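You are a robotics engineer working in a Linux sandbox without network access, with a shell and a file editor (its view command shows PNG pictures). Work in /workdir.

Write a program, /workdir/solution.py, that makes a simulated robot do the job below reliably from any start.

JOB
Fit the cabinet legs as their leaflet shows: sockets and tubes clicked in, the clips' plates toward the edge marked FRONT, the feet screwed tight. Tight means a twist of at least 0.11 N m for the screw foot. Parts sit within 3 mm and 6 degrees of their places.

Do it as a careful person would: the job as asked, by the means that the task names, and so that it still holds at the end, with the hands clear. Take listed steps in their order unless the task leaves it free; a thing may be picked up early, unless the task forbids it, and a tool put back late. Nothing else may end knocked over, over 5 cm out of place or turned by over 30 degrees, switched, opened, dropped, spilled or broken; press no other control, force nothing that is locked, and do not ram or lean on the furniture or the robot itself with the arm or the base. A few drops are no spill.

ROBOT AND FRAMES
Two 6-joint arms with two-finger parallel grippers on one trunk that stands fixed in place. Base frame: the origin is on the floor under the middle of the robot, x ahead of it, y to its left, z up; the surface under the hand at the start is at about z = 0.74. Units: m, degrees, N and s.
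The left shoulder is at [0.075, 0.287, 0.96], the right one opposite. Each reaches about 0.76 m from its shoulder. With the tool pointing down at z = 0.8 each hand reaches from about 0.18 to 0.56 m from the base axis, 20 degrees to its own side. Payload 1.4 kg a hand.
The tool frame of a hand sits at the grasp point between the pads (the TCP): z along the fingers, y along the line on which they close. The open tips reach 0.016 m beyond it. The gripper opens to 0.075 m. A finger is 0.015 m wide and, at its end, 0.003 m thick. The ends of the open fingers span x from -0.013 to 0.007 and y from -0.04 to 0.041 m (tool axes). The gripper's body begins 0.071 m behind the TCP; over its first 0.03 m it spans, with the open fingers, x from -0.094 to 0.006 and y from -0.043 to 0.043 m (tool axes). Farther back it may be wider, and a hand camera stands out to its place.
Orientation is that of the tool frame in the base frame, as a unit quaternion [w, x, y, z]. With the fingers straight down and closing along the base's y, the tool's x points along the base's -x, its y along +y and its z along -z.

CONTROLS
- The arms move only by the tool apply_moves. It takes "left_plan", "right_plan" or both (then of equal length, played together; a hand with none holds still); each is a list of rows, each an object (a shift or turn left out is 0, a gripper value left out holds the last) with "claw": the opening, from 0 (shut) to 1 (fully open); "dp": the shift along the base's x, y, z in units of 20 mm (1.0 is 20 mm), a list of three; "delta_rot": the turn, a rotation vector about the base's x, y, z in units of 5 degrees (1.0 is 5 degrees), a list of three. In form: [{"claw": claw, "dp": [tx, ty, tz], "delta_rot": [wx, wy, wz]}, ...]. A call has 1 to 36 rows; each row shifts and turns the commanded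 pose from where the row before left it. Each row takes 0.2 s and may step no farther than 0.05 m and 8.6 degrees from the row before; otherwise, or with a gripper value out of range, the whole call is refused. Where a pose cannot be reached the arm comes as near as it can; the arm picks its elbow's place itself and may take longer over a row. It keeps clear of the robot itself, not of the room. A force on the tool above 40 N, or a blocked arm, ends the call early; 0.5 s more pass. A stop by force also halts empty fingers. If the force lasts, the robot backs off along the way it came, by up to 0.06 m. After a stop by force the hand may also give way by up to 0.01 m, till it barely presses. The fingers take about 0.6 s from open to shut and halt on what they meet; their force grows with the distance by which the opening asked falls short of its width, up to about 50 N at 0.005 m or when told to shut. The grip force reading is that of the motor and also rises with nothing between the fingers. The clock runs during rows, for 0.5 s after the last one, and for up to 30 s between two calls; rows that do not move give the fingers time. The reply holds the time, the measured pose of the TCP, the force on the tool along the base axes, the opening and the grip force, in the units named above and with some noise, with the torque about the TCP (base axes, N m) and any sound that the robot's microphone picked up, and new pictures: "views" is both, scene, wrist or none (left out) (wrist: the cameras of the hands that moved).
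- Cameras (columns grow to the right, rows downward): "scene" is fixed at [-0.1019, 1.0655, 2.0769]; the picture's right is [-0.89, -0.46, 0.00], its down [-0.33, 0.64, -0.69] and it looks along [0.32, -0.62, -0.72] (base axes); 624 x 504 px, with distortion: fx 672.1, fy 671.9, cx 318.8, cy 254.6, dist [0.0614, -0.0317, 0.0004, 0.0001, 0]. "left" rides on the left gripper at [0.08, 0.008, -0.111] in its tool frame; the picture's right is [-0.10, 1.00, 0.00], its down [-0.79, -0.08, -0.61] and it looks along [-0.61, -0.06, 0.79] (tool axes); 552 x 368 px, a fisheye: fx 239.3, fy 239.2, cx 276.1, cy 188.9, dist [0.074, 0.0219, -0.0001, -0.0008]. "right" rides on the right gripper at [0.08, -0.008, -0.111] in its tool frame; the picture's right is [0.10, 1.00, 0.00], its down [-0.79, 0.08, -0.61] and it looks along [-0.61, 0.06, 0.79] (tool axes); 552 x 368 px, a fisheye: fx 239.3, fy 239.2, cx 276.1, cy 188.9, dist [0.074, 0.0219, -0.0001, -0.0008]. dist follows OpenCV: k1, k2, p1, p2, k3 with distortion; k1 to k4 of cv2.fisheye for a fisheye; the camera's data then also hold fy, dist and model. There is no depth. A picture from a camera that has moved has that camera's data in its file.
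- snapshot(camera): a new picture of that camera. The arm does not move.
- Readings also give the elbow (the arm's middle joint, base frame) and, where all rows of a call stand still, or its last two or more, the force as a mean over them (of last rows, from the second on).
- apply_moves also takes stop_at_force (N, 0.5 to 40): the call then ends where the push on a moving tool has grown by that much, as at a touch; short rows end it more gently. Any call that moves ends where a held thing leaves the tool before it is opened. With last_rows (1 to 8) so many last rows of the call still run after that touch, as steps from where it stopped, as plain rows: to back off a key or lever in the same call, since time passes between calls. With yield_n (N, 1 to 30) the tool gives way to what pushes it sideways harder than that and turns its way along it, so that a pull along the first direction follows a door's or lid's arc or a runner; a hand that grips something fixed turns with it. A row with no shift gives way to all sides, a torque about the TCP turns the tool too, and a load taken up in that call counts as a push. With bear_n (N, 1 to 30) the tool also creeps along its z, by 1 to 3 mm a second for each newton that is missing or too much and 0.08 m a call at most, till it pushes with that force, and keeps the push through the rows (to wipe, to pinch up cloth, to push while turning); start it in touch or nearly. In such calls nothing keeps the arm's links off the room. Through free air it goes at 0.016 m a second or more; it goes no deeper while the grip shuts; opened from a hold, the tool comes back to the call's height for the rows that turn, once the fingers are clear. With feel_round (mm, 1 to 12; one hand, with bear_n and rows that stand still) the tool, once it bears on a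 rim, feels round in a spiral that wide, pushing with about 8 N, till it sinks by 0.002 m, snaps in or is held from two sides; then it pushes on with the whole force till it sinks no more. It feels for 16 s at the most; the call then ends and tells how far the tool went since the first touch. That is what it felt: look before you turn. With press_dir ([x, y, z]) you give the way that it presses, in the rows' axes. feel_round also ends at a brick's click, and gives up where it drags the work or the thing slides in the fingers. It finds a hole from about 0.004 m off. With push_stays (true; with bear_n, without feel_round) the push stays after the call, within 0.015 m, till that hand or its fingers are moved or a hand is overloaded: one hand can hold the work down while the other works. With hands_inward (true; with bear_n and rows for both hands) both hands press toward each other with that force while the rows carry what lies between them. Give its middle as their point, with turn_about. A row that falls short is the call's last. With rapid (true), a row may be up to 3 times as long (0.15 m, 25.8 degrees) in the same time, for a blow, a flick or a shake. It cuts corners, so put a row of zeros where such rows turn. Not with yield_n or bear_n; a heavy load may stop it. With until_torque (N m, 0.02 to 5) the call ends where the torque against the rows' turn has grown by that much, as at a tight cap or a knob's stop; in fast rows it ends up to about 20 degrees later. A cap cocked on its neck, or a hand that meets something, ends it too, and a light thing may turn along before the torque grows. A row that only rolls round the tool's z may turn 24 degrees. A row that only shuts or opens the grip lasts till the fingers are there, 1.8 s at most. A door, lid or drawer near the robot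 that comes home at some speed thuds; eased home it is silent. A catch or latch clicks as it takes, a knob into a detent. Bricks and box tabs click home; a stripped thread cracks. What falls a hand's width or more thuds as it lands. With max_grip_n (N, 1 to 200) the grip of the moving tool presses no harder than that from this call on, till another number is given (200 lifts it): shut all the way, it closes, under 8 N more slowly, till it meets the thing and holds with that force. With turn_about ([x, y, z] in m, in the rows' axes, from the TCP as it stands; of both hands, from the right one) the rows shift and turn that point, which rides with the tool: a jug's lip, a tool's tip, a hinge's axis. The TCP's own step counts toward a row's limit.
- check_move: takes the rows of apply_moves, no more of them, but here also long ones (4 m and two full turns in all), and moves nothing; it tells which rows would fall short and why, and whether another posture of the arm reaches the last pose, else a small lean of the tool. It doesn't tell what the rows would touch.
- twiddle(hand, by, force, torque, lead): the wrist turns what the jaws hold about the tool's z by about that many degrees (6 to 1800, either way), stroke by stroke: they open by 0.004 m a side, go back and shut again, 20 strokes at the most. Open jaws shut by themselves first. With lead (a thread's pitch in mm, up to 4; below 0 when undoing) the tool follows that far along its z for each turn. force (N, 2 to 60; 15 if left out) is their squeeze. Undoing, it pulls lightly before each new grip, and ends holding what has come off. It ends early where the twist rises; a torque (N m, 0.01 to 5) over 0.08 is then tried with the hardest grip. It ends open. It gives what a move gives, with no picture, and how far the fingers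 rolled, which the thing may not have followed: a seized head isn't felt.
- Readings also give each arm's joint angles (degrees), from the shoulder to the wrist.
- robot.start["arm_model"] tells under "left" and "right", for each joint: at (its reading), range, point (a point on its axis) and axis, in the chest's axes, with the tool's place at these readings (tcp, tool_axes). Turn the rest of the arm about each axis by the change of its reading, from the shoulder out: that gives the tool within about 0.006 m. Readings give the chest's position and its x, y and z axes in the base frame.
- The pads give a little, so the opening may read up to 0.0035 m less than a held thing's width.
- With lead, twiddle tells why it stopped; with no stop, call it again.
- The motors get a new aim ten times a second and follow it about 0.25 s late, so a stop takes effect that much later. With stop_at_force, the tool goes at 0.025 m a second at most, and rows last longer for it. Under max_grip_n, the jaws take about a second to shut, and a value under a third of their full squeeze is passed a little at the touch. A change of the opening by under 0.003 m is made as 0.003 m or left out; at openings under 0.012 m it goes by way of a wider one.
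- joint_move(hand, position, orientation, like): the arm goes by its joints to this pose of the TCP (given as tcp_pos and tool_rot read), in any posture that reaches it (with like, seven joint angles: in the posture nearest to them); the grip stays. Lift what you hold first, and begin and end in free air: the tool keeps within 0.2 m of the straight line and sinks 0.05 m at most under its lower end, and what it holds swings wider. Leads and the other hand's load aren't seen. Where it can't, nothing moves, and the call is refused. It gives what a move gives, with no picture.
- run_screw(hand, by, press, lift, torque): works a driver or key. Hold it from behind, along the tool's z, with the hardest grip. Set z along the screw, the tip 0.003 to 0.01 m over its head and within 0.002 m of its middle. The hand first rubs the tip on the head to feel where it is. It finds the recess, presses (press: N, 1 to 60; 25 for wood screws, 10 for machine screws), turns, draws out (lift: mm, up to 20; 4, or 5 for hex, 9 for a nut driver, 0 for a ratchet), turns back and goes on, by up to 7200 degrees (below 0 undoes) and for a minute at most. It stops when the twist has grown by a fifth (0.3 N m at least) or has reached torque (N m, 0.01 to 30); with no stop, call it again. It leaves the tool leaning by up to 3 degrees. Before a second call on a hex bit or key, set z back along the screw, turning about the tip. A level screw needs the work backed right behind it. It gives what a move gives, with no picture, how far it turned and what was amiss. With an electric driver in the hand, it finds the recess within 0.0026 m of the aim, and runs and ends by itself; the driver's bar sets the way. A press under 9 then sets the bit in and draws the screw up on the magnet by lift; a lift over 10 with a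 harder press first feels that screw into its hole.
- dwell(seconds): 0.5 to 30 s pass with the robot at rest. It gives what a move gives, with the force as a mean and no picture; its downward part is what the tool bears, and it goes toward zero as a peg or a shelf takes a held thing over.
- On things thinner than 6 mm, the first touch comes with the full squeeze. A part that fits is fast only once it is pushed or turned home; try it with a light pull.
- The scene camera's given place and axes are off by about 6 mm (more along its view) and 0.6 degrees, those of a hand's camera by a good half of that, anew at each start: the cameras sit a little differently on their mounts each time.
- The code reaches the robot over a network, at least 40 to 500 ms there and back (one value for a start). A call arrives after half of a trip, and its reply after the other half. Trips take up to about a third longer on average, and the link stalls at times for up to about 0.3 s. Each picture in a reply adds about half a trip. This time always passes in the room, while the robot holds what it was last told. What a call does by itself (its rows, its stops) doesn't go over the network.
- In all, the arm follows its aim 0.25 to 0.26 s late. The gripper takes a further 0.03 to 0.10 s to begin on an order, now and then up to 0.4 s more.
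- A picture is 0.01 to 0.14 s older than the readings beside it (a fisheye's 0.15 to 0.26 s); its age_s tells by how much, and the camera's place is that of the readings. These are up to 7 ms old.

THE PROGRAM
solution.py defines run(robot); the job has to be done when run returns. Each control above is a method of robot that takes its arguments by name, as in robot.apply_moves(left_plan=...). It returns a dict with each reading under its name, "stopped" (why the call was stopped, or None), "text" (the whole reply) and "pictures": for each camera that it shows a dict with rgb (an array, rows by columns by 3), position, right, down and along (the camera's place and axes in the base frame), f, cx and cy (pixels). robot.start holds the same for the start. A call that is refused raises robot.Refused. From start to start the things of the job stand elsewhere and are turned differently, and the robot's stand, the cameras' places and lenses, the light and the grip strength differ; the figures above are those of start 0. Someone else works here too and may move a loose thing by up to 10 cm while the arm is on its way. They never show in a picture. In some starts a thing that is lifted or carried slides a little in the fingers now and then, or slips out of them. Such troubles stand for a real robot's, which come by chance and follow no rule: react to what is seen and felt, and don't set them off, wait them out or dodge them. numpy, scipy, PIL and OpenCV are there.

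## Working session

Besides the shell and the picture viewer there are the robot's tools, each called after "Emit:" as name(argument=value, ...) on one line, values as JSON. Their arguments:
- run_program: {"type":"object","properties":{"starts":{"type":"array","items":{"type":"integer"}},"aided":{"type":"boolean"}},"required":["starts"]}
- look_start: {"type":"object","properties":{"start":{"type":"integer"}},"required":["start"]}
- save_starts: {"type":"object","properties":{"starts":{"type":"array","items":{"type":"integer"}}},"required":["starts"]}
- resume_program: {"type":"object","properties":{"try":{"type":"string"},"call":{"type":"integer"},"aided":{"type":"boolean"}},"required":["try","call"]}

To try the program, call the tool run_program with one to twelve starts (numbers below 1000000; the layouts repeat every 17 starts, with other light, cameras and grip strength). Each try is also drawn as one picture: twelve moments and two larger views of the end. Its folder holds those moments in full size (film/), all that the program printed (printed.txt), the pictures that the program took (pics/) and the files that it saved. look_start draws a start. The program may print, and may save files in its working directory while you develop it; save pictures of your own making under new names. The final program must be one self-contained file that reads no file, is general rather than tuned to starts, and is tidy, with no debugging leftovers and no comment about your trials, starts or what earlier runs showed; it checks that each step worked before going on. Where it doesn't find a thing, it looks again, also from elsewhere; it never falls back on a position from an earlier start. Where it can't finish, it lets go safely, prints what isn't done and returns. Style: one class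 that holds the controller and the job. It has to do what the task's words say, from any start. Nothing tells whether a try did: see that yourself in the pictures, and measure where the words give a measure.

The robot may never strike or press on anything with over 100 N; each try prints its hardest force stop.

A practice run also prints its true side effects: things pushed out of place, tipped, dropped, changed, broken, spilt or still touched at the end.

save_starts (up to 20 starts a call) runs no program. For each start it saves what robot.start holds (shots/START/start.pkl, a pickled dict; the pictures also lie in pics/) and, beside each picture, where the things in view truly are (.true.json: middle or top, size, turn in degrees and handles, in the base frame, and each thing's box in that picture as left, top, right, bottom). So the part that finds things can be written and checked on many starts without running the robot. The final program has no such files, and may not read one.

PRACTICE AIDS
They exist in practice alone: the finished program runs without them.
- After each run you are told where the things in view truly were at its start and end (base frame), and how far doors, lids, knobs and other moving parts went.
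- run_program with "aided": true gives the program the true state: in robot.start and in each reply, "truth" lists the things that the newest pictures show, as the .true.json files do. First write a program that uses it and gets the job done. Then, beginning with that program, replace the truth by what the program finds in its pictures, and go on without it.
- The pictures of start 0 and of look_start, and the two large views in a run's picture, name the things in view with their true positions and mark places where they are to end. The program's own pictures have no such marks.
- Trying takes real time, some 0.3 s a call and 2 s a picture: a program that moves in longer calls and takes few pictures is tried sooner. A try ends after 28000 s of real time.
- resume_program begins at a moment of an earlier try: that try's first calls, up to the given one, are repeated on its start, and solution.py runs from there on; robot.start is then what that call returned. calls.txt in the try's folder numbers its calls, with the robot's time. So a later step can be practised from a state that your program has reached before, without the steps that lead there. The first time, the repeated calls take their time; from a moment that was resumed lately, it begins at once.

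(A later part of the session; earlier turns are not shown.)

```bash
cd /workdir; cat src/c3_find.py
```

```text
from src.colour import *


class LegFitter:

    # ------------------------------------------------------------ finding things

    def worth(self, view, points):
        """How well a picture shows the points, and their pixels."""
        local = apply(inverse(view.pose).astype(points.dtype), points)
        pixels, far = project(view.lens, local), np.linalg.norm(local, axis=-1)
        steep = np.clip(4 * ((view.pose[2, 3] - points[..., 2]) / far - 0.3), 0, 1)
        return (sample(view.blind, pixels) < 0.5) * np.minimum(1, 0.3 / far) ** 2 * steep, pixels

    def best_views(self, views, thing, count):
        points = apply(thing.pose, SURFACES[thing.kind][::3])
        worth = np.array([self.worth(view, points)[0].mean() for view in views])
        return [views[i] for i in np.argsort(-worth)[:count] if worth[i] > 0.1]

    def contour(self, view, thing, others, pegs=False):
        """Points of a thing's outline that a picture should show, the image's normals there, and which are rings."""
        camera, eye = inverse(view.pose), view.pose[:3, 3]
        solids = [box((-170.2, 170.2), (-118.3, 118.3), (-0.5, 0))] if thing.kind == "panel" else SOLIDS[thing.kind]
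        step = 0.006 if thing.kind in ("panel", "block") else 0.0025
        points, along, away, inner = outline(solids, RINGS.get(thing.kind, []), apply(inverse(thing.pose), eye), step)
        keep = points[:, 2] > 0.0089 if thing.kind == "socket" and not pegs else np.full(len(points), True)
        keep &= points[:, 2] < 0.0089 if pegs else True
        points, along, away = (apply(thing.pose, p) for p in (points, points + 1e-4 * along, points + 0.002 * away))
        pixels, along_px, away_px = (project(view.lens, apply(camera, p)) for p in (points, along, away))
        normals = unit(along_px - pixels)[:, ::-1] * [1, -1]
        normals *= np.sign(((away_px - pixels) * normals).sum(1))[:, None]
        keep &= sample(view.blind, pixels) < 0.5
        for other in others:
            if other is not thing and np.linalg.norm(other.pose[:2, 3] - thing.pose[:2, 3]) < 0.3:
                local = inverse(other.pose)
                hit = first_hit(SOLIDS[other.kind], apply(local, eye), (away - eye) @ local[:3, :3].T)
                keep &= hit > np.where((COLOUR[other.kind] == COLOUR[thing.kind]) & ~inner, 1e6, 0.995)
        return points[keep], normals[keep], inner[keep]

    def fit(self, things, views, spread, about=None, others=(), span=6, within=1.0, either=False):
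        """The rigid move that best lays the things' outlines on the pictures' edges, and the share of them
        that then lie on an edge. The spread says how far it may shift and turn, in the given frame.
        Besides, all edges may lie a little in or out, and each of several pictures a little aside.
        With either, a thing may also be paler than its ground, as in its own shadow."""
        about = frame(things[0].pose[:3, 3]) if about is None else about
        spread = np.concatenate([spread, [0.25], np.full(2 * len(views), 0.8 * (len(views) > 1))]) + 1e-9
        x, support, hessian = np.zeros(len(spread)), 0.0, np.diag(spread ** -2)
        for spans in ((span, span / 2 + 1), (3, 2, 2)):
            move = about @ twist(x[:6]) @ inverse(about)
            moved = [SimpleNamespace(kind=thing.kind, pose=move @ thing.pose) for thing in things]
            contours = [(i, COLOUR[thing.kind], *self.contour(view, thing, moved + list(others)))
                        for i, view in enumerate(views) for thing in moved]
            near = [np.linalg.norm(contour[2][:, :2] - about[:2, 3], axis=1) < within for contour in contours]
            contours = [(i, colour, *(a[k] for a in arrays)) for (i, colour, *arrays), k in zip(contours, near)
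                        if k.sum() > 3]
            for width in spans if contours else ():
                moves = about @ twist(x[:6] + np.vstack([np.zeros(6), 1e-5 * np.eye(6)])) @ inverse(move @ about)
                hessian, gradient, met = np.diag(spread ** -2), -x / spread ** 2, []
                for i, colour, points, normals, inner in contours:
                    view, jacobian = views[i], np.zeros((len(points), len(x)))
                    pixels = project(view.lens, apply(inverse(view.pose) @ moves, points))
                    jacobian[:, :6] = ((pixels[1:] - pixels[0]) * normals).sum(-1).T / 1e-5
                    jacobian[:, 6], jacobian[:, 7 + 2 * i:9 + 2 * i] = ~inner, normals
                    pixels = pixels[0] + (jacobian[:, 6:] @ x[6:])[:, None] * normals
                    offsets, strength = edge_offsets(view.edges[colour], pixels, normals, width, either)
                    if inner.any():
                        offsets[inner], strength[inner] = edge_offsets(view.edges["light"], pixels[inner],
                                                                       normals[inner], width)
                    strength = np.clip(strength / 0.25, 0, 1)
                    weight = strength ** 2 / (1 + (3 * offsets / width) ** 2) ** 2
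                    hessian += jacobian.T @ (weight[:, None] * jacobian)
                    gradient += jacobian.T @ (weight * offsets)
                    met.append(strength * np.exp(-0.5 * (offsets / 0.7) ** 2))
                x = x + np.linalg.solve(hessian, gradient)
                support = np.concatenate(met).sum() / (sum(map(len, met)) + 10)
        self.fitted_by = x[:7], np.sqrt(np.diag(np.linalg.inv(hessian)))[:7]  # DBG
        return about @ twist(x[:6]) @ inverse(about), support

    def match(self, thing, views, spread, about=None, either=False):
        """Moves a thing to where the pictures show it, if need be from some way off; tells how well it fits there."""
        others = self.things(but=thing)
        move, support = self.fit([thing], views, spread, about, others, 5, either=either)
        if support < 0.55:
            move, support = max((move, support), self.fit([thing], views, 2.5 * np.array(spread), about, others, 14),
                                key=lambda result: result[1])
        if support > 0.3:
            thing.pose = move @ thing.pose
        return support

    def refine(self, thing, views, others=(), lean=0.03, height=0.001):
        """Fits a loose thing to the pictures that show it best; tells how well it fits."""
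        views = self.best_views(views, thing, 8)
        middle = frame(apply(thing.pose, SURFACES[thing.kind].mean(0)))
        heading_counts = thing.kind in ("clip", "block") or abs(thing.pose[2, 2]) < 0.95
        move, support = self.fit([thing], views, [0.005, 0.005, height, lean, lean, 0.15 * heading_counts], middle,
                                 [other for other in others if other is not thing])
        thing.pose, thing.support = move @ thing.pose, support * min(1.0, len(views) / 3)
        return thing.support

    def votes(self, views):
        """For each point, the share of the pictures that show each colour there, and the pictures' weight."""
        total, weight = np.zeros(SPACE.shape[:-1] + (len(COLOURS),), np.float32), np.zeros(SPACE.shape[:-1], np.float32)
        for view in views:
            near = self.worth(view, SPACE[:, :, 0])[0] + self.worth(view, SPACE[:, :, -1])[0] > 0.2
            worth, pixels = self.worth(view, SPACE[near])
            total[near] += worth[..., None] / 255 * sample(view.masks, pixels)
            weight[near] += worth
        return total / (weight[..., None] + 0.05), weight

    def map_table(self, votes, weight):
        """Works out the table's outline from where its colour shows at its height."""
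        green = ndimage.binary_opening((votes[:, :, 0, -1] > 0.6) & (weight[:, :, 0] > 0.5), iterations=2)
        self.table = ConvexHull(MAP[green][:, :2]).equations

    def on_table(self, points):
        """How far inside the table's outline points lie."""
        return -(points[..., :2] @ self.table[:, :2].T + self.table[:, 2]).max(-1)

    def proposals(self, kind, votes):
        """Poses in which a thing's shape matches the votes for its colour, the best first."""
        filled = np.clip((votes[..., COLOURS.index(COLOUR[kind])] - 0.45) / 0.45, 0, 1)
        filled *= self.on_table(SPACE[:, :, :1]) > -0.005
        half = int(np.ptp(SURFACES[kind], axis=0).max() * 0.75 / CELL) + 3
        cells = CELL * (np.moveaxis(np.mgrid[-half:half + 1, -half:half + 1, :SPACE.shape[2]], 0, -1) + UP / 2)
        over = distance(SOLIDS["panel"], apply(inverse(self.panel), SPACE[:, :, 1])) < 0
        filled[over] = np.pad(filled[over][:, 3:-1] * 0.4 + filled[over][:, 4:] * 0.6, ((0, 0), (0, 4)))
        found = []
        for rest, count in RESTS[kind]:
            poses, scores = turn(z=np.arange(count) * 2 * np.pi / count) @ rest, []
            for pose in poses:
                depth = distance(SOLIDS[kind], apply(inverse(pose), cells))
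                inside, shell = depth < 0, (depth > 0.004) & (depth < 0.011)
                kernel = (inside / inside.sum() - 0.8 * shell / shell.sum()).astype(np.float32)
                scores.append(sum(cv2.filter2D(filled[:, :, z], -1, kernel[:, :, z])
                                  for z in np.flatnonzero(kernel.any((0, 1)))))
            scores = np.array(scores)
            peaks = scores == ndimage.maximum_filter(scores, (max(count // 3, 1), 7, 7), mode="wrap")
            for i, a, b in np.argwhere(peaks & (scores > 0.45)):
                place = shift(*MAP[a, b, :2], PANEL_TOP if over[a, b] else TABLE)
                found.append(SimpleNamespace(kind=kind, pose=place @ poses[i], score=scores[i, a, b]))
        return sorted(found, key=lambda thing: -thing.score)

    def overlap(self, a, b):
        """Whether two things would lie in each other."""
        if np.linalg.norm(a.pose[:3, 3] - b.pose[:3, 3]) > 0.25:
            return False
        if {a.kind, b.kind} == {"foot", "block"}:
            foot, block = (a, b) if a.kind == "foot" else (b, a)
            return distance(SOLIDS["block"], apply(inverse(block.pose) @ foot.pose, [0, 0, 0.031])) < 0
        return any(distance(SOLIDS[p.kind], apply(inverse(p.pose) @ q.pose, CORES[q.kind])).min() < -0.003
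                   for p, q in ((a, b), (b, a)))

    def missing(self, kind):
        present = self.things() + [load for load in self.held.values() if load]
        return COUNTS[kind] - sum(thing.kind == kind for thing in present)

    def find_things(self, views, votes):
        """Adds the missing things that the pictures show to the loose ones."""
        def fits_in(thing):
            return self.missing(thing.kind) and not any(self.overlap(thing, other) for other in self.things())

        old = len(self.loose)
        for kinds in (["block"], ORDER):
            found = [thing for kind in filter(self.missing, kinds)
                     for thing in list(filter(fits_in, self.proposals(kind, votes)))[:120]]
            for least in (0.55, 0.4):
                found = [thing for thing in found if fits_in(thing) and self.refine(thing, views, self.things()) > 0.25]
                for thing in sorted(found, key=lambda thing: -thing.support):
                    if thing.support > least and fits_in(thing):
                        self.loose.append(thing)
        self.suspects = []
        for kind in filter(self.missing, ORDER):
            self.suspects += [self.find_askew(views, seed)
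                              for seed in itertools.islice(self.patches(views, kind, votes), 4)]
        self.suspects.sort(key=lambda thing: -thing.support)
        for thing in self.suspects:
            if thing.support > 0.42 and self.missing(thing.kind) and not any(
                    self.overlap(thing, other) for other in self.loose[old:]):
                self.loose.append(thing)
        for thing in self.loose[old:]:
            self.refine(thing, views, self.things(), lean=0.06)
            if thing.kind == "socket":
                self.find_pegs(thing, self.best_views(views, thing, 20), self.things())

    def showing(self, views, kind, points):
        """For sets of points, by how much the pictures show a kind's colour there rather than the table's,
        from -1 to 1; less where they show the points badly."""
        total, weight = 0, 0.1
        for view in views:
            worth, pixels = self.worth(view, points)
            colours = sample(view.masks[..., [COLOURS.index(COLOUR[kind]), -1]], pixels) / 255
            total, weight = total + (worth * (colours[..., 0] - colours[..., 1])).mean(-1), weight + worth.mean(-1)
        return total / weight

    def patches(self, views, kind, votes):
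        """Rough poses of a part where its colour shows and nothing is known to be, the plainest first."""
        seeds, places = self.proposals(kind, votes), [np.zeros(3)]
        for seed in seeds:
            seed.score = self.showing(views, kind, apply(seed.pose, INSIDES[kind]))
        seeds = sorted((seed for seed in seeds if seed.score > 0.3), key=lambda seed: -seed.score)
        for seed in seeds:
            place = apply(seed.pose, SURFACES[kind].mean(0))
            if (place[0] > 0.18 and np.linalg.norm(place - places, axis=1).min() > 0.03
                    and self.room(place[None], self.things()) > 0.006):
                places.append(place)
                yield seed

    def find_askew(self, views, seed):
        """The pose, however askew, in which a part best fits the pictures near a rough one: many poses are shaken,
        ever less, into its colour's patches and out of other things, and then on to the edges."""
        kind, views, things = seed.kind, self.best_views(views, seed, 8), self.things()
        middle = frame(SURFACES[kind].mean(0))

        def shaken(poses, size, count):
            shakes = size * self.random.normal(size=(len(poses), count, 6)) * np.repeat([0.007, 0.25], 3)
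            return poses[:, None] @ middle @ twist(shakes * (np.arange(count) > 0)[:, None]) @ inverse(middle)

        poses = seed.pose @ middle @ frame(r=Rotation.random(60, self.random).as_matrix()) @ inverse(middle)
        for size, count in zip(np.geomspace(1, 0.15, 10), np.geomspace(40, 8, 10).astype(int)):
            trials = shaken(poses, size, 30)
            points = apply(trials, 0.96 * SURFACES[kind] + 0.04 * middle[:3, 3])
            scores = self.showing(views, kind, points) - 20 * np.maximum(-0.002 - self.room(points, things), 0).max(-1)
            poses = trials[np.arange(len(poses)), scores.argmax(1)][np.argsort(-scores.max(1))[:count]]
        for size in (0.6, 0.4, 0.2, 0):
            found = [SimpleNamespace(kind=kind, pose=pose) for pose in poses]
            best = max(found, key=lambda thing: self.refine(thing, views, things, lean=0.1, height=0.003))
            poses = shaken(best.pose[None], size, 8)[0]
        best.support *= min(len(views) / 5, 1) * (self.room(apply(best.pose, CORES[kind]), things).min() > -0.006)
        self.log("askew", kind, seed.pose[:3, 3], scores.max().round(2), len(views), round(best.support, 2), best.pose[:3, 2].round(2))  # DBG
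        return best

    def find_on_legs(self, views, kind):
        """Looks for a missing part on the legs. If it has dropped into its place it is fitted, else loose."""
        part, found = PARTS[kind], []
        for leg in [leg for leg in range(COUNTS[kind]) if (kind, leg) not in self.fitted]:
            spins = turn(z=np.arange(24 if kind == "clip" else 1) * 15 * DEG)
            heights = shift(z=np.linspace(0, part.entry, int(part.entry / 0.003) + 1))[:, None]
            poses = (self.panel @ heights @ self.seat(kind, leg) @ spins).reshape(-1, 4, 4)
            shares = self.showing(views, kind, apply(poses, INSIDES[kind]))
            found += [SimpleNamespace(kind=kind, pose=poses[i], leg=leg) for i in np.argsort(-shares)[:12]
                      if shares[i] > 0.45]
        for thing in found:
            self.refine(thing, views, self.things(), lean=0.08)
        self.log("on legs", kind, [(thing.leg, round(thing.support, 2)) for thing in found])  # DBG
        thing = max(found, key=lambda thing: thing.support, default=None)
        if thing and thing.support > 0.45:
            pose = inverse(self.panel) @ thing.pose
            if pose[2, 3] - part.seat < part.stays and self.at_leg(thing, thing.leg):
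                self.fitted[kind, thing.leg] = shift(*LEGS[thing.leg], pose[2, 3]) @ turn(z=heading(pose))
                self.unsure.add(thing.leg)
            else:
                self.loose.append(thing)

    def find_pegs(self, socket, views, others, trust=0.0):
        """Turns a socket about its axis to where the pictures show its pegs, or leaves it if they show
        them less plainly than it is trusted."""
        turns, scores = np.arange(-45, 45, 1.5) * DEG, []
        for angle in turns:
            trial, met = SimpleNamespace(kind="socket", pose=socket.pose @ turn(z=angle)), [np.zeros(5)]
            for view in views:
                points, normals, _ = self.contour(view, trial, [other for other in others if other is not socket], True)
                if len(points):
                    offsets, strength = edge_offsets(view.edges["grey"], self.worth(view, points)[1], normals, 2)
                    met.append(np.clip(strength / 0.25, 0, 1) * np.exp(-0.5 * offsets ** 2))
            scores.append(np.concatenate(met).mean())
        scores = ndimage.gaussian_filter1d(scores, 1.0, mode="wrap")
        self.peg_scores = scores  # DBG
        socket.pose = socket.pose @ turn(z=turns[np.argmax(scores + trust * np.exp(-0.5 * (turns / (7 * DEG)) ** 2))])

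    def map_heights(self, votes, weight):
        """Maps the pale things that are not part of the job, and all that the pictures have not shown to be free."""
        white, green = votes[..., COLOURS.index("white")], votes[..., COLOURS.index("green")]
        known = np.any([distance(SOLIDS[thing.kind], apply(inverse(thing.pose), SPACE[:, :, :10:3])).min(2)
                        < (0.012 if thing.kind in PARTS else 0.025) for thing in self.things()], axis=0)
        unknown = ~known & (self.on_table(MAP) > 0.01)
        tops = (((white > 0.55) & (green < 0.2) & (weight > 0.8))[:, :, :13] * np.arange(1, 14)).max(2) * unknown
        labels, _ = ndimage.label(ndimage.binary_closing(tops > 0, iterations=2))
        large = (labels > 0) & (np.bincount(labels.ravel())[labels] > 14)
        covered = green[:, :, 0] < 0.3
        large &= ndimage.binary_dilation(green[:, :, 0] < 0.7)
        heights = TABLE + large * (CELL * ndimage.maximum_filter(tops, 7) + 0.018)
        hidden = (covered & unknown) | (weight[:, :, 0] < 0.2)
        hidden = ndimage.binary_opening(np.pad(hidden, 8, "edge"), np.ones((13, 13)))[8:-8, 8:-8]
        depth = CELL * np.cumsum(ndimage.maximum_filter1d(hidden, 17, axis=1), axis=0)
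        leaflet = np.where(weight[:, :, 0] < 0.2, 1.05, np.minimum(TABLE + 0.015 + 2.4 * depth, 1.05))
        heights[hidden] = np.where(MAP[..., 0] > self.panel[0, 3] + 0.12, leaflet, 0.83)[hidden]
        self.set_heights(heights)

    def track_panel(self, views, others=()):
        """Follows the loose panel, with what is fitted to it; gives its pose as the pictures show it, or None."""
        panel = self.panel
        for span in (9, 4):
            move, support = self.fit(self.assembly(panel), views, [0.008, 0.008, 0.002, 0.007, 0.007, 0.04],
                                     others=self.loose + list(others), span=span)
            panel = move @ panel
        self.log("panel", round(support, 2), (untwist(inverse(self.panel) @ panel) * [1e3, 1e3, 1e3, 57, 57, 57]).round(1))  # DBG
        if support < 0.4:
            return None
        self.panel = shift(*panel[:2, 3], PANEL_TOP) @ turn(z=heading(panel))
        return panel

    def regain_panel(self, views, votes):
        """Finds the panel by its colour after it has been moved; tells whether it did."""
        white = (votes[:, :, 3, COLOURS.index("white")] > 0.5).astype(np.float32)
        cells = CELL * np.moveaxis(np.mgrid[-45:46, -45:46, -1:0], 0, -1)[:, :, 0]
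        before, guesses = self.panel, []
        far = np.linalg.norm(MAP - before[:3, 3], axis=-1)
        for yaw in heading(before) + np.arange(-88, 89, 2) * DEG:
            depth = distance(SOLIDS["panel"], apply(turn(z=-yaw), cells))
            scores = cv2.filter2D(white, -1, (depth <= 0) * 1.0 - (depth > 0) * (depth < 0.015)) * (far < 0.25)
            place = MAP.reshape(-1, 3)[(scores - 200 * far).argmax()]
            guesses.append((scores.max() - 20 * abs(yaw - heading(before)), shift(*place[:2], PANEL_TOP) @ turn(z=yaw)))
        for _, self.panel in sorted(guesses, key=lambda guess: -guess[0])[:5]:
            if self.track_panel(views) is not None:
                return True
        self.panel = before
        return False

    def notice(self, view):
        """Gives up the loose things in whose place a picture shows the bare table."""
        for thing in list(self.loose):
            worth, pixels = self.worth(view, apply(thing.pose, INSIDES[thing.kind]))
            colours = dict(zip(COLOURS, worth / 255 @ sample(view.masks, pixels) / (worth.sum() + 1e-6)))
            if worth.mean() > 0.5 and colours[COLOUR[thing.kind]] < 0.15 and colours["green"] > 0.7:
                self.log("gone", thing.kind, thing.pose[:3, 3], colours)  # DBG
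                self.forget(thing)

    def forget(self, thing):
        self.loose = [other for other in self.loose if other is not thing]
        self.doubtful = thing.pose[:3, 3]

    def search(self):
        """Looks over the table, first where something was lost, till all things are placed again."""
        place, self.doubtful, views = self.doubtful, None, []
        for radius, count in ((0.17, 6), (0.3, 5), (1.0, 9)):
            ground = MAP[::6, ::6].reshape(-1, 3)
            ground = ground[(self.on_table(ground) > 0) & (np.linalg.norm(ground - place, axis=1) < radius)
                            & (np.abs(ground[:, 1] - self.middle()) < 0.55) & (ground[:, 0] < 0.74)]
            for hand in [HANDS[int(place[1] < -0.02)]] if radius < 0.2 else HANDS:
                near = ground[np.linalg.norm(ground - ARM_BASE[hand], axis=1) < 0.72]
                views += self.look_around(hand, near, count, views) if len(near) else []
            votes, _ = self.votes(views)
            if (self.best_views(views, self.things()[0], 1) and self.track_panel(views) is None
                    and not self.regain_panel(views, votes) and radius < 1):
                continue
            for thing in list(self.loose):
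                trial = SimpleNamespace(kind=thing.kind, pose=thing.pose)
                if len(self.best_views(views, thing, 3)) == 3:
                    if self.refine(trial, views, self.things(but=thing)) > 0.4:
                        thing.pose = trial.pose
                    else:
                        self.forget(thing)
            self.find_things(views, votes)
            for below, kind in zip(ORDER, ORDER[1:]):
                if self.missing(kind) and not self.undone(below):
                    self.find_on_legs(views, kind)
            self.doubtful = None
            self.log("search", radius, len(views), {kind: self.missing(kind) for kind in COUNTS})  # DBG
            if not any(map(self.missing, ORDER)):
                return
```

```bash
cd /workdir; cat src/c4_plan.py; cat drv_full.py; cat build.py
```

```text
from src.colour import *


class LegFitter:

    # ------------------------------------------------------------ planning grasps

    def seat(self, kind, leg):
        """A part's place in the panel's frame."""
        return shift(*LEGS[leg], PARTS[kind].seat)

    def screened(self, hand, tools):
        """Whether the robot's stand comes between the hand's camera and its work at these poses."""
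        work, eye = tools[..., None, :3, 3], apply(tools, self.mount(hand)[None, :3, 3]) + RISE * UP
        along = np.linspace(0.3, 1, 10)
        return (distance(ROBOT_STAND, work + along[:, None] * (eye - work)) < 0.045 - 0.035 * along).any(-1)

    def obscured(self, hand, tools, things):
        """The same for the things on the table."""
        work, eye = tools[:, None, :3, 3], apply(tools, self.mount(hand)[None, :3, 3])
        return (self.room(work + np.linspace(0.5, 0.95, 5)[:, None] * (eye - work), things) < 0.012).any(1)

    def strain(self, hand, tools, gap, things, rise=RISE):
        """How awkward it is to work at each pose and to rise from it; inf where that cannot be done.
        Plans keep a margin that a hand may use up once it has its part, and shun poses that have failed."""
        cost, margin, gap = np.full(len(tools), np.inf), 0.3 if self.held[hand] else 1.0, np.resize(gap, len(tools))
        reach = np.minimum(self.reach(hand, tools), self.reach(hand, shift(z=rise) @ tools))
        able = np.flatnonzero((reach > margin * 3 * DEG) & (tools[:, 2, 2] < -0.4))
        if len(able):
            able = able[self.clearance(hand, tools[able], gap[able], things) > margin * 0.0015]
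        if len(able):
            room = self.clearance(hand, shift(z=0.007) @ tools[able], gap[able], things)
            cost[able] = ((np.maximum(0.012 - room, 0) / 0.005) ** 2
                          + (np.maximum(12 * DEG - reach[able], 0) / 0.1) ** 2
                          + 1 + tools[able, 2, 2] + 4 * self.screened(hand, tools[able])
                          + 2 * self.obscured(hand, tools[able], things))
        for pose in self.mishaps[hand]:
            cost += 1.5 * np.exp(-(((tools - pose)[:, :3] * [2, 2, 2, 25]) ** 2).sum((1, 2)))
        return cost

    def fitting_strain(self, hand, kind, leg, grasps, things, leans=None):
        """The same for fitting a part in each grasp."""
        part, tools = PARTS[kind], self.panel @ self.seat(kind, leg) @ grasps
        lean, (least, best, most) = np.arctan2(-tools[:, 2, 0], -tools[:, 2, 2]), np.multiply(leans or part.leans, DEG)
        cost, able = np.full(len(tools), np.inf), (lean > least) & (lean < most)
        cost[able] = self.strain(hand, tools[able], part.width + SLACK, things, part.entry + 0.022)
        arm = link_frames(hand, np.nan_to_num(backward(hand, tools)))[3][:, :3, 3] - tools[:, :3, 3]
        slant = 1 - unit(arm)[:, 2]
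        return cost + ((lean - best) / (22 * DEG)) ** 2 + 4 * slant + 150 * slant ** 2 * (kind != "foot")

    def family_strains(self, kind, strain):
        """For each hand and family of grasps, the least of what strain(hand, grasps) gives."""
        grasps = GRASPS[kind]
        least = np.full((2, grasps.families.max() + 1), np.inf)
        for row, hand in zip(least, HANDS):
            np.minimum.at(row, grasps.families, strain(hand, grasps.tools) + grasps.costs)
        return least

    def stations(self, kind, count):
        """Free places where a part could be put down, for the other hand or for a new grasp."""
        places = self.random.uniform([0.22, self.middle() - 0.4, TABLE], [0.56, self.middle() + 0.35, TABLE], (600, 3))
        places[::2] = apply(self.panel, self.random.uniform([-0.075, -0.08, 0], [0.075, 0.08, 0], (300, 3)))
        ring = apply(turn(z=np.arange(8) * np.pi / 4), [[0.04, 0, 0.018], [0.02, 0, 0.018], [0.055, 0, 0.018]])
        room = self.room(places[:, None] + ring.reshape(-1, 3), self.things()).min(1)
        places = places[(room > 0.012) & (self.on_table(places) > 0.07)][:count]
        fallen = any(thing.pose[2, 2] < 0.95 for thing in self.loose if thing.kind == kind)
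        rests = SETTINGS[kind] if fallen else SETTINGS[kind][:1]
        return np.array([frame(place) @ turn(z=self.random.uniform(-np.pi, np.pi)) @ rests[i % 3 and i % len(rests)]
                         for i, place in enumerate(places)]).reshape(-1, 4, 4)

    def plan(self, kind, leg, count):
        """Chooses the part, hand and grasp that lead best to a leg's seat, by way of stations if need be."""
        grasps, families, gap = GRASPS[kind].tools, GRASPS[kind].families, GRASPS[kind].widths + SLACK
        stations, things, best = self.stations(kind, count), self.things(), None
        handling = np.array([self.family_strains(kind, lambda hand, g: self.strain(hand, pose @ g, gap, things))
                             for pose in stations]).reshape(-1, 2, families.max() + 1)
        for thing in [thing for thing in self.loose if thing.kind == kind]:
            others = self.things(but=thing)
            fitting = self.family_strains(kind, lambda hand, g: self.fitting_strain(hand, kind, leg, g, others))
            holding = fitting
            for _ in range(4):
                onward = (handling + holding).min((1, 2)) + np.where(stations[:, 2, 2] > 0.95, 2.0, 4.0)
                holding = np.minimum(fitting, (handling + onward[:, None, None]).min(0, initial=np.inf))
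            for hand, later in zip(HANDS, holding):
                cost = self.strain(hand, thing.pose @ grasps, gap, others) + later[families]
                if cost.min() < (best.cost if best else np.inf):
                    best = SimpleNamespace(cost=cost.min(), thing=thing, hand=hand, grasp=grasps[cost.argmin()],
                                           width=GRASPS[kind].widths[cost.argmin()], stations=stations, onward=onward)
        return best

    def picking_strain(self, thing, pose):
        """How awkward the best grasp of a loose part would be if it lay in this pose."""
        grasps, others = GRASPS[thing.kind], self.things(but=thing)
        return min(self.strain(hand, pose @ grasps.tools, grasps.widths + SLACK, others).min() for hand in HANDS)

    def plan_nudge(self, thing):
        """A hand and the two ends of a stroke of its shut fingers that pushes a part to a roomier place, or None.
        A part that has fallen over is pushed higher up, so that it may tip again."""
        points, others, best = apply(thing.pose, SURFACES[thing.kind]), self.things(but=thing), (np.inf, None)
        middle, bottom = points.mean(0), points[:, 2].min()
        middle[2] = bottom + (0.008 if thing.pose[2, 2] > 0.5 else 0.55 * np.ptp(points[:, 2]))
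        points[:, 2] = np.maximum(points[:, 2], bottom + 0.008)
        least = min(self.room(points, others).min() - 0.001, 0.002)
        for angle, length in itertools.product(np.arange(24) * 15 * DEG, (0.015, 0.03, 0.05, 0.08)):
            way = rotation(angle * UP)[:, 0]
            swept = points + length * np.linspace(0.3, 1, 4)[:, None, None] * way
            if self.room(swept, others).min() < least or self.on_table(middle + length * way) < 0.04:
                continue
            inward = length * way[0] * np.sign(0.4 - middle[0])
            after = min(self.picking_strain(thing, shift(*length * way) @ thing.pose), 15 if inward > 0 else np.inf)
            after += self.random.random() - 60 * inward
            play = self.random.uniform(0.005, 0.02, (300, 1))
            starts = (frame(middle - way * (((middle - points) @ way).max() + play))
                      @ turn(*self.random.normal(0, 0.4, (2, 300))) @ turn(z=self.random.uniform(-3, 3, 300))
                      @ FINGERS_DOWN @ shift(z=-FINGER[0, 0]))
            ends = frame(way * (play + length)) @ starts
            for hand in HANDS if after < best[0] else ():
                cost = after + self.strain(hand, starts, 0, self.things()) + self.strain(hand, ends, 0, others)
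                if cost.min() < best[0]:
                    best = cost.min(), (hand, starts[cost.argmin()], ends[cost.argmin()])
        return best[1]

    def alike(self, kind):
        """The turns after which a part looks the same."""
        return turn(z=np.arange(PARTS[kind].symmetry) * 2 * np.pi / PARTS[kind].symmetry)

    def best_fitting(self, hand, leg):
        """The cost of fitting the held part as it is held, and the turn about its axis that is best for it."""
        load = self.held[hand]
        turns = self.alike(load.kind)
        cost = self.fitting_strain(hand, load.kind, leg, turns @ inverse(load.grasp), self.things())
        return cost.min(), turns[cost.argmin()]

    def best_stations(self, hand, stations, onwards):
        """Costs and poses for putting the held part down, the best first."""
        load = self.held[hand]
        turns, choices = self.alike(load.kind), []
        for pose, onward in zip(stations, np.minimum(onwards, 50)):
            cost = self.strain(hand, pose @ turns @ inverse(load.grasp), self.width[hand] + SLACK, self.things())
            if np.isfinite(cost.min()):
                choices.append((cost.min() + onward, pose @ turns[cost.argmin()]))
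        return sorted(choices, key=lambda choice: choice[0])

    def longest_stroke(self, leg):
        """The hand that can turn a foot farthest in one go, and the grasps that it passes through, clockwise."""
        part, best = PARTS["foot"], (0, None, None)
        others = [thing for thing in self.things() if thing.kind != "foot" or not self.at_leg(thing, leg)]
        for hand, lean in itertools.product(HANDS, np.arange(-10, 51, 10) * DEG):
            grasps = tool_pose(part.height * UP, -STROKE_STEP * np.arange(90), lean) @ shift(-0.001, 0, -part.beyond)
            strain = self.strain(hand, self.panel @ self.seat("foot", leg) @ grasps, part.width + SLACK, others, 0.05)
            for limit in (1.0, 2.5, 10.0):
                runs, _ = ndimage.label(strain < limit)
                run = np.flatnonzero(runs == 1 + np.bincount(runs, minlength=2)[1:].argmax())[:30]
                worth = (len(run) - 3) * np.cos(lean) ** 2 / limit
                if worth > best[0]:
                    best = worth, hand, grasps[run]
        return best[1:]

    def at_leg(self, thing, leg):
        return np.linalg.norm(apply(inverse(self.panel), thing.pose[:3, 3])[:2] - LEGS[leg]) < 0.01
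import sys,os;sys.path.insert(0,'/workdir')
from dev import *
def run(robot):
    s=Dev(robot)
    try: s.run()
    finally: s.save()
import glob,re,sys
def build(final):
    out=''
    for f in ['geo','shape','model','colour']:
        try: s=open(f'/workdir/src/{f}.py').read()
        except FileNotFoundError: continue
        out+=re.sub(r'^from src\.\w+ import \*\n','',s)
    for i,f in enumerate(sorted(glob.glob('/workdir/src/c[0-9]*.py'))):
        s=re.sub(r'^from src\.\w+ import \*\n','',open(f).read())
        out+=s if i==0 else s.split('class LegFitter:\n',1)[1]
    if final: out=''.join(l for l in out.splitlines(True) if not l.rstrip().endswith('# DBG'))
    return out
open('/workdir/full.py','w').write(build(False))
if 'final' in sys.argv: open('/workdir/solution.py','w').write(build(True))
```

```bash
cd /workdir; python3 build.py final; python3 lint.py | grep -v "unused local"; wc solution.py; python3 build.py && cp drv_full.py solution.py
```

```text
unused globals {'surface', '_', 'grasps_of'}
unused methods set() stored never read set() self undefined set()
long []
words []
  2116  13846 115019 solution.py
```

Emit:
run_program(starts=[83,84,85,86,87,88,89], aided=true)

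```text
start 83: the program ran to its end; ended at 1940 s after 951 calls; force stops 0; side effects: none; picture: runs/044_start83/film.png
truly, at the start (base frame, m): cabinet floor panel middle [0.351, -0.059, 0.749], turned -87.0 degrees; plinth clip middle [0.243, 0.295, 0.751], turned 47.0 degrees; plinth clip middle [0.217, 0.197, 0.751], turned -94.0 degrees; leg socket middle [0.578, 0.278, 0.759], turned -96.0 degrees; leg tube middle [0.396, 0.172, 0.756], turned -35.0 degrees; screw foot middle [0.59, -0.317, 0.759], turned -96.0 degrees; leg socket middle [0.6, -0.447, 0.759], turned 108.0 degrees; leg tube middle [0.389, 0.3, 0.782], turned -93.0 degrees; screw foot middle [0.31, -0.461, 0.759], turned -171.0 degrees; leg socket middle [0.491, 0.186, 0.759], turned -94.0 degrees; leg tube middle [0.388, 0.245, 0.782], turned -81.0 degrees; screw foot middle [0.219, -0.29, 0.759], turned 131.0 degrees; leg socket middle [0.483, -0.301, 0.759], turned -80.0 degrees; leg tube middle [0.317, 0.224, 0.756], turned 87.0 degrees; screw foot middle [0.495, -0.427, 0.759], turned 20.0 degrees; green lever breaker middle [0.325, -0.54, 0.778], turned -93.0 degrees
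truly, at the end (base frame, m): cabinet floor panel middle [0.352, -0.058, 0.749], turned -87.0 degrees; plinth clip middle [0.281, -0.187, 0.797], turned -87.0 degrees; plinth clip middle [0.267, 0.062, 0.797], turned -87.0 degrees; leg socket middle [0.418, 0.07, 0.767], turned 93.0 degrees; leg tube middle [0.288, -0.187, 0.805], turned 124.0 degrees; screw foot middle [0.275, 0.062, 0.846], turned 176.0 degrees; leg socket middle [0.432, -0.179, 0.767], turned -87.0 degrees; leg tube middle [0.432, -0.179, 0.805], turned -76.0 degrees; screw foot middle [0.418, 0.07, 0.846], turned 175.0 degrees; leg socket middle [0.274, 0.062, 0.767], turned 93.0 degrees; leg tube middle [0.418, 0.07, 0.805], turned -48.0 degrees; screw foot middle [0.289, -0.187, 0.847], turned 104.0 degrees; leg socket middle [0.288, -0.187, 0.767], turned 3.0 degrees; leg tube middle [0.274, 0.062, 0.805], turned 161.0 degrees; screw foot middle [0.433, -0.179, 0.847], turned 23.0 degrees; green lever breaker middle [0.325, -0.54, 0.778], turned -93.0 degrees
All four legs are fitted and tight.

start 84: the program ran to its end; ended at 2168 s after 1121 calls; force stops 0; side effects: none; picture: runs/044_start84/film.png
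truly, at the start (base frame, m): cabinet floor panel middle [0.382, -0.05, 0.749], turned 90.0 degrees; plinth clip middle [0.267, 0.292, 0.751], turned -58.0 degrees; plinth clip middle [0.228, 0.206, 0.751], turned -91.0 degrees; leg socket middle [0.518, 0.273, 0.759], turned -102.0 degrees; leg tube middle [0.392, 0.169, 0.782], turned -89.0 degrees; screw foot middle [0.209, -0.293, 0.759], turned 35.0 degrees; leg socket middle [0.479, -0.476, 0.759], turned -86.0 degrees; leg tube middle [0.412, 0.268, 0.756], turned -80.0 degrees; screw foot middle [0.265, -0.437, 0.759], turned -73.0 degrees; leg socket middle [0.525, 0.182, 0.759], turned -67.0 degrees; leg tube middle [0.316, 0.16, 0.782], turned -79.0 degrees; screw foot middle [0.576, -0.378, 0.759], turned -171.0 degrees; leg socket middle [0.588, -0.275, 0.759], turned -99.0 degrees; leg tube middle [0.34, 0.293, 0.782], turned -71.0 degrees; screw foot middle [0.5, -0.282, 0.759], turned -27.0 degrees; thick pine block middle [0.345, -0.33, 0.753], turned -90.0 degrees
truly, at the end (base frame, m): cabinet floor panel middle [0.374, -0.054, 0.749], turned 87.0 degrees; plinth clip middle [0.459, 0.067, 0.798], turned 88.0 degrees; plinth clip middle [0.447, -0.183, 0.797], turned 87.0 degrees; leg socket middle [0.451, 0.067, 0.767], turned 177.0 degrees; leg tube middle [0.308, 0.074, 0.805], turned -16.0 degrees; screw foot middle [0.295, -0.175, 0.846], turned -88.0 degrees; leg socket middle [0.439, -0.182, 0.767], turned 87.0 degrees; leg tube middle [0.295, -0.175, 0.805], turned 103.0 degrees; screw foot middle [0.452, 0.068, 0.847], turned 0.0 degrees; leg socket middle [0.308, 0.074, 0.767], turned -3.0 degrees; leg tube middle [0.439, -0.182, 0.805], turned -7.0 degrees; screw foot middle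 [0.308, 0.074, 0.847], turned 36.0 degrees; leg socket middle [0.296, -0.175, 0.767], turned 177.0 degrees; leg tube middle [0.451, 0.067, 0.805], turned 3.0 degrees; screw foot middle [0.439, -0.182, 0.846], turned 60.0 degrees; green lever breaker middle [0.325, -0.54, 0.778], turned -93.0 degrees
All four legs are fitted and tight.

start 85: the program ran to its end; ended at 2350 s after 1102 calls; force stops 0; side effects: none; picture: runs/044_start85/film.png
truly, at the start (base frame, m): cabinet floor panel middle [0.422, -0.001, 0.749], turned -101.0 degrees; plinth clip middle [0.289, 0.318, 0.751], turned 157.0 degrees; plinth clip middle [0.277, 0.241, 0.751], turned -96.0 degrees; leg socket middle [0.58, 0.339, 0.759], turned -115.0 degrees; leg tube middle [0.445, 0.237, 0.782], turned -73.0 degrees; screw foot middle [0.278, -0.299, 0.759], turned -65.0 degrees; leg socket middle [0.634, -0.274, 0.759], turned -96.0 degrees; leg tube middle [0.454, 0.308, 0.782], turned -85.0 degrees; screw foot middle [0.537, -0.353, 0.759], turned 65.0 degrees; leg socket middle [0.568, 0.247, 0.759], turned -81.0 degrees; leg tube middle [0.373, 0.271, 0.782], turned -88.0 degrees; screw foot middle [0.549, -0.438, 0.759], turned -87.0 degrees; leg socket middle [0.521, -0.259, 0.759], turned 128.0 degrees; leg tube middle [0.368, 0.341, 0.782], turned -71.0 degrees; screw foot middle [0.418, -0.415, 0.759], turned 55.0 degrees; thick pine block middle [0.395, -0.28, 0.753], turned -90.0 degrees
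truly, at the end (base frame, m): cabinet floor panel middle [0.421, -0.002, 0.749], turned -101.0 degrees; plinth clip middle [0.321, -0.11, 0.797], turned -101.0 degrees; plinth clip middle [0.367, 0.136, 0.797], turned -100.0 degrees; leg socket middle [0.516, 0.107, 0.767], turned -11.0 degrees; leg tube middle [0.375, 0.134, 0.805], turned 7.0 degrees; screw foot middle [0.47, -0.138, 0.846], turned 31.0 degrees; leg socket middle [0.328, -0.111, 0.767], turned -11.0 degrees; leg tube middle [0.329, -0.111, 0.805], turned 24.0 degrees; screw foot middle [0.375, 0.135, 0.846], turned -125.0 degrees; leg socket middle [0.375, 0.134, 0.767], turned -101.0 degrees; leg tube middle [0.516, 0.108, 0.805], turned -84.0 degrees; screw foot middle [0.516, 0.108, 0.846], turned 176.0 degrees; leg socket middle [0.47, -0.138, 0.767], turned -101.0 degrees; leg tube middle [0.47, -0.138, 0.805], turned -53.0 degrees; screw foot middle [0.329, -0.111, 0.847], turned 90.0 degrees; green lever breaker middle [0.375, -0.49, 0.778], turned -93.0 degrees
All four legs are fitted and tight.

start 86: the program ran to its end; ended at 2441 s after 1306 calls; force stops 0; side effects: none; picture: runs/044_start86/film.png
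truly, at the start (base frame, m): cabinet floor panel middle [0.417, -0.089, 0.749], turned -87.0 degrees; plinth clip middle [0.295, 0.212, 0.751], turned -85.0 degrees; plinth clip middle [0.274, 0.149, 0.751], turned -97.0 degrees; leg socket middle [0.544, 0.226, 0.759], turned -81.0 degrees; leg tube middle [0.458, 0.151, 0.756], turned 69.0 degrees; screw foot middle [0.639, -0.388, 0.759], turned -161.0 degrees; leg socket middle [0.53, -0.432, 0.759], turned -87.0 degrees; leg tube middle [0.458, 0.224, 0.782], turned -116.0 degrees; screw foot middle [0.514, -0.521, 0.759], turned -59.0 degrees; leg socket middle [0.548, 0.137, 0.759], turned -78.0 degrees; leg tube middle [0.378, 0.139, 0.782], turned -76.0 degrees; screw foot middle [0.287, -0.324, 0.759], turned 110.0 degrees; leg socket middle [0.527, -0.341, 0.759], turned -64.0 degrees; leg tube middle [0.361, 0.21, 0.756], turned -124.0 degrees; screw foot middle [0.277, -0.442, 0.759], turned -87.0 degrees; thick pine block middle [0.395, -0.38, 0.753], turned -90.0 degrees
truly, at the end (base frame, m): cabinet floor panel middle [0.418, -0.089, 0.749], turned -87.0 degrees; plinth clip middle [0.333, 0.031, 0.797], turned -87.0 degrees; plinth clip middle [0.347, -0.218, 0.797], turned -87.0 degrees; leg socket middle [0.34, 0.032, 0.767], turned -177.0 degrees; leg tube middle [0.34, 0.031, 0.805], turned 138.0 degrees; screw foot middle [0.34, 0.031, 0.847], turned -23.0 degrees; leg socket middle [0.354, -0.218, 0.767], turned 3.0 degrees; leg tube middle [0.484, 0.04, 0.805], turned -67.0 degrees; screw foot middle [0.355, -0.218, 0.847], turned 141.0 degrees; leg socket middle [0.484, 0.04, 0.767], turned -177.0 degrees; leg tube middle [0.498, -0.21, 0.805], turned -146.0 degrees; screw foot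 middle [0.484, 0.04, 0.847], turned 174.0 degrees; leg socket middle [0.498, -0.21, 0.767], turned -177.0 degrees; leg tube middle [0.354, -0.218, 0.805], turned 93.0 degrees; screw foot middle [0.498, -0.21, 0.846], turned -144.0 degrees; thick pine block middle [0.395, -0.38, 0.753], turned -90.0 degrees
All four legs are fitted and tight.

start 87: the program ran to its end; ended at 3339 s after 1206 calls; force stops 0; side effects: none; picture: runs/044_start87/film.png
truly, at the start (base frame, m): cabinet floor panel middle [0.329, -0.097, 0.749], turned -97.0 degrees; plinth clip middle [0.24, 0.226, 0.751], turned 179.0 degrees; plinth clip middle [0.224, 0.127, 0.751], turned -93.0 degrees; leg socket middle [0.483, 0.23, 0.759], turned -112.0 degrees; leg tube middle [0.388, 0.132, 0.782], turned -72.0 degrees; screw foot middle [0.203, -0.44, 0.759], turned -152.0 degrees; leg socket middle [0.526, -0.509, 0.759], turned 123.0 degrees; leg tube middle [0.4, 0.235, 0.756], turned 159.0 degrees; screw foot middle [0.371, -0.528, 0.759], turned 133.0 degrees; leg socket middle [0.515, 0.068, 0.759], turned -87.0 degrees; leg tube middle [0.313, 0.133, 0.782], turned -85.0 degrees; screw foot middle [0.262, -0.4, 0.757], turned 17.0 degrees; leg socket middle [0.48, -0.345, 0.759], turned -74.0 degrees; leg tube middle [0.325, 0.225, 0.782], turned -90.0 degrees; screw foot middle [0.524, -0.25, 0.759], turned -79.0 degrees; thick pine block middle [0.345, -0.38, 0.753], turned -90.0 degrees
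truly, at the end (base frame, m): cabinet floor panel middle [0.329, -0.102, 0.749], turned -96.0 degrees; plinth clip middle [0.264, 0.031, 0.797], turned -96.0 degrees; plinth clip middle [0.231, -0.215, 0.848], turned -104.0 degrees; leg socket middle [0.272, 0.03, 0.767], turned 174.0 degrees; leg tube middle [0.393, -0.235, 0.807], turned 132.0 degrees; screw foot middle [0.203, -0.44, 0.759], turned -152.0 degrees; leg socket middle [0.415, 0.015, 0.767], turned -96.0 degrees; leg tube middle [0.245, -0.218, 0.805], turned 85.0 degrees; screw foot middle [0.371, -0.528, 0.759], turned 133.0 degrees; leg socket middle [0.245, -0.219, 0.767], turned -6.0 degrees; leg tube middle [0.415, 0.015, 0.805], turned 14.0 degrees; screw foot middle [0.262, -0.4, 0.757], turned 17.0 degrees; leg socket middle [0.39, -0.234, 0.769], turned -96.0 degrees; leg tube middle [0.272, 0.03, 0.805], turned -35.0 degrees; screw foot middle [0.524, -0.25, 0.759], turned -79.0 degrees; thick pine block middle [0.345, -0.38, 0.753], turned -90.0 degrees
Not done: clip of the second front leg, foot of the first front leg, foot of the second front leg, foot of the first back leg, foot of the second back leg

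start 88: the program ran to its end; ended at 1904 s after 971 calls; force stops 0; side effects: none; picture: runs/044_start88/film.png
truly, at the start (base frame, m): cabinet floor panel middle [0.439, -0.005, 0.749], turned 96.0 degrees; plinth clip middle [0.26, 0.343, 0.751], turned -76.0 degrees; plinth clip middle [0.273, 0.259, 0.751], turned -118.0 degrees; leg socket middle [0.545, 0.33, 0.759], turned -48.0 degrees; leg tube middle [0.447, 0.234, 0.756], turned 138.0 degrees; screw foot middle [0.392, -0.42, 0.759], turned 3.0 degrees; leg socket middle [0.528, -0.339, 0.759], turned -80.0 degrees; leg tube middle [0.432, 0.327, 0.782], turned -75.0 degrees; screw foot middle [0.642, -0.386, 0.759], turned 179.0 degrees; leg socket middle [0.585, 0.233, 0.759], turned -91.0 degrees; leg tube middle [0.376, 0.233, 0.782], turned -73.0 degrees; screw foot middle [0.329, -0.343, 0.76], turned 49.0 degrees; leg socket middle [0.578, -0.254, 0.759], turned -75.0 degrees; leg tube middle [0.369, 0.34, 0.782], turned -87.0 degrees; screw foot middle [0.42, -0.231, 0.766], turned -77.0 degrees; green lever breaker middle [0.375, -0.49, 0.778], turned -93.0 degrees
truly, at the end (base frame, m): cabinet floor panel middle [0.434, -0.005, 0.749], turned 96.0 degrees; plinth clip middle [0.499, 0.128, 0.797], turned 96.0 degrees; plinth clip middle [0.526, -0.121, 0.797], turned 96.0 degrees; leg socket middle [0.348, 0.111, 0.767], turned -84.0 degrees; leg tube middle [0.348, 0.111, 0.805], turned 64.0 degrees; screw foot middle [0.518, -0.122, 0.847], turned 40.0 degrees; leg socket middle [0.375, -0.137, 0.767], turned -84.0 degrees; leg tube middle [0.491, 0.127, 0.805], turned 156.0 degrees; screw foot middle [0.349, 0.111, 0.847], turned -175.0 degrees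; leg socket middle [0.491, 0.127, 0.767], turned -84.0 degrees; leg tube middle [0.375, -0.137, 0.805], turned -6.0 degrees; screw foot middle [0.491, 0.128, 0.847], turned 26.0 degrees; leg socket middle [0.518, -0.122, 0.767], turned 6.0 degrees; leg tube middle [0.518, -0.122, 0.805], turned 100.0 degrees; screw foot middle [0.376, -0.137, 0.846], turned 170.0 degrees; green lever breaker middle [0.375, -0.49, 0.778], turned -93.0 degrees
All four legs are fitted and tight.

start 89: the program ran to its end; ended at 1970 s after 976 calls; force stops 0; side effects: none; picture: runs/044_start89/film.png
truly, at the start (base frame, m): cabinet floor panel middle [0.423, -0.157, 0.749], turned 90.0 degrees; plinth clip middle [0.247, 0.178, 0.751], turned -69.0 degrees; plinth clip middle [0.22, 0.031, 0.751], turned -91.0 degrees; leg socket middle [0.502, 0.191, 0.759], turned -58.0 degrees; leg tube middle [0.393, 0.104, 0.756], turned 151.0 degrees; screw foot middle [0.234, -0.4, 0.759], turned -167.0 degrees; leg socket middle [0.517, -0.491, 0.759], turned -70.0 degrees; leg tube middle [0.389, 0.181, 0.782], turned -96.0 degrees; screw foot middle [0.388, -0.496, 0.757], turned 173.0 degrees; leg socket middle [0.516, 0.079, 0.759], turned 157.0 degrees; leg tube middle [0.325, 0.058, 0.782], turned -106.0 degrees; screw foot middle [0.228, -0.517, 0.759], turned -95.0 degrees; leg socket middle [0.476, -0.388, 0.759], turned -82.0 degrees; leg tube middle [0.316, 0.198, 0.782], turned -98.0 degrees; screw foot middle [0.223, -0.31, 0.759], turned 146.0 degrees; thick pine block middle [0.35, -0.415, 0.753], turned -87.0 degrees
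truly, at the end (base frame, m): cabinet floor panel middle [0.418, -0.16, 0.749], turned 88.0 degrees; plinth clip middle [0.492, -0.287, 0.798], turned 89.0 degrees; plinth clip middle [0.5, -0.038, 0.797], turned 88.0 degrees; leg socket middle [0.348, -0.033, 0.767], turned 178.0 degrees; leg tube middle [0.341, -0.284, 0.805], turned 101.0 degrees; screw foot middle [0.484, -0.286, 0.847], turned 131.0 degrees; leg socket middle [0.485, -0.287, 0.768], turned -2.0 degrees; leg tube middle [0.348, -0.033, 0.805], turned -54.0 degrees; screw foot middle [0.341, -0.284, 0.847], turned -57.0 degrees; leg socket middle [0.341, -0.283, 0.767], turned 178.0 degrees; leg tube middle [0.492, -0.037, 0.805], turned -123.0 degrees; screw foot middle [0.492, -0.037, 0.846], turned 23.0 degrees; leg socket middle [0.492, -0.037, 0.767], turned -2.0 degrees; leg tube middle [0.485, -0.287, 0.805], turned -101.0 degrees; screw foot middle [0.348, -0.033, 0.846], turned -22.0 degrees; thick pine block middle [0.35, -0.415, 0.753], turned -87.0 degrees
All four legs are fitted and tight.
```

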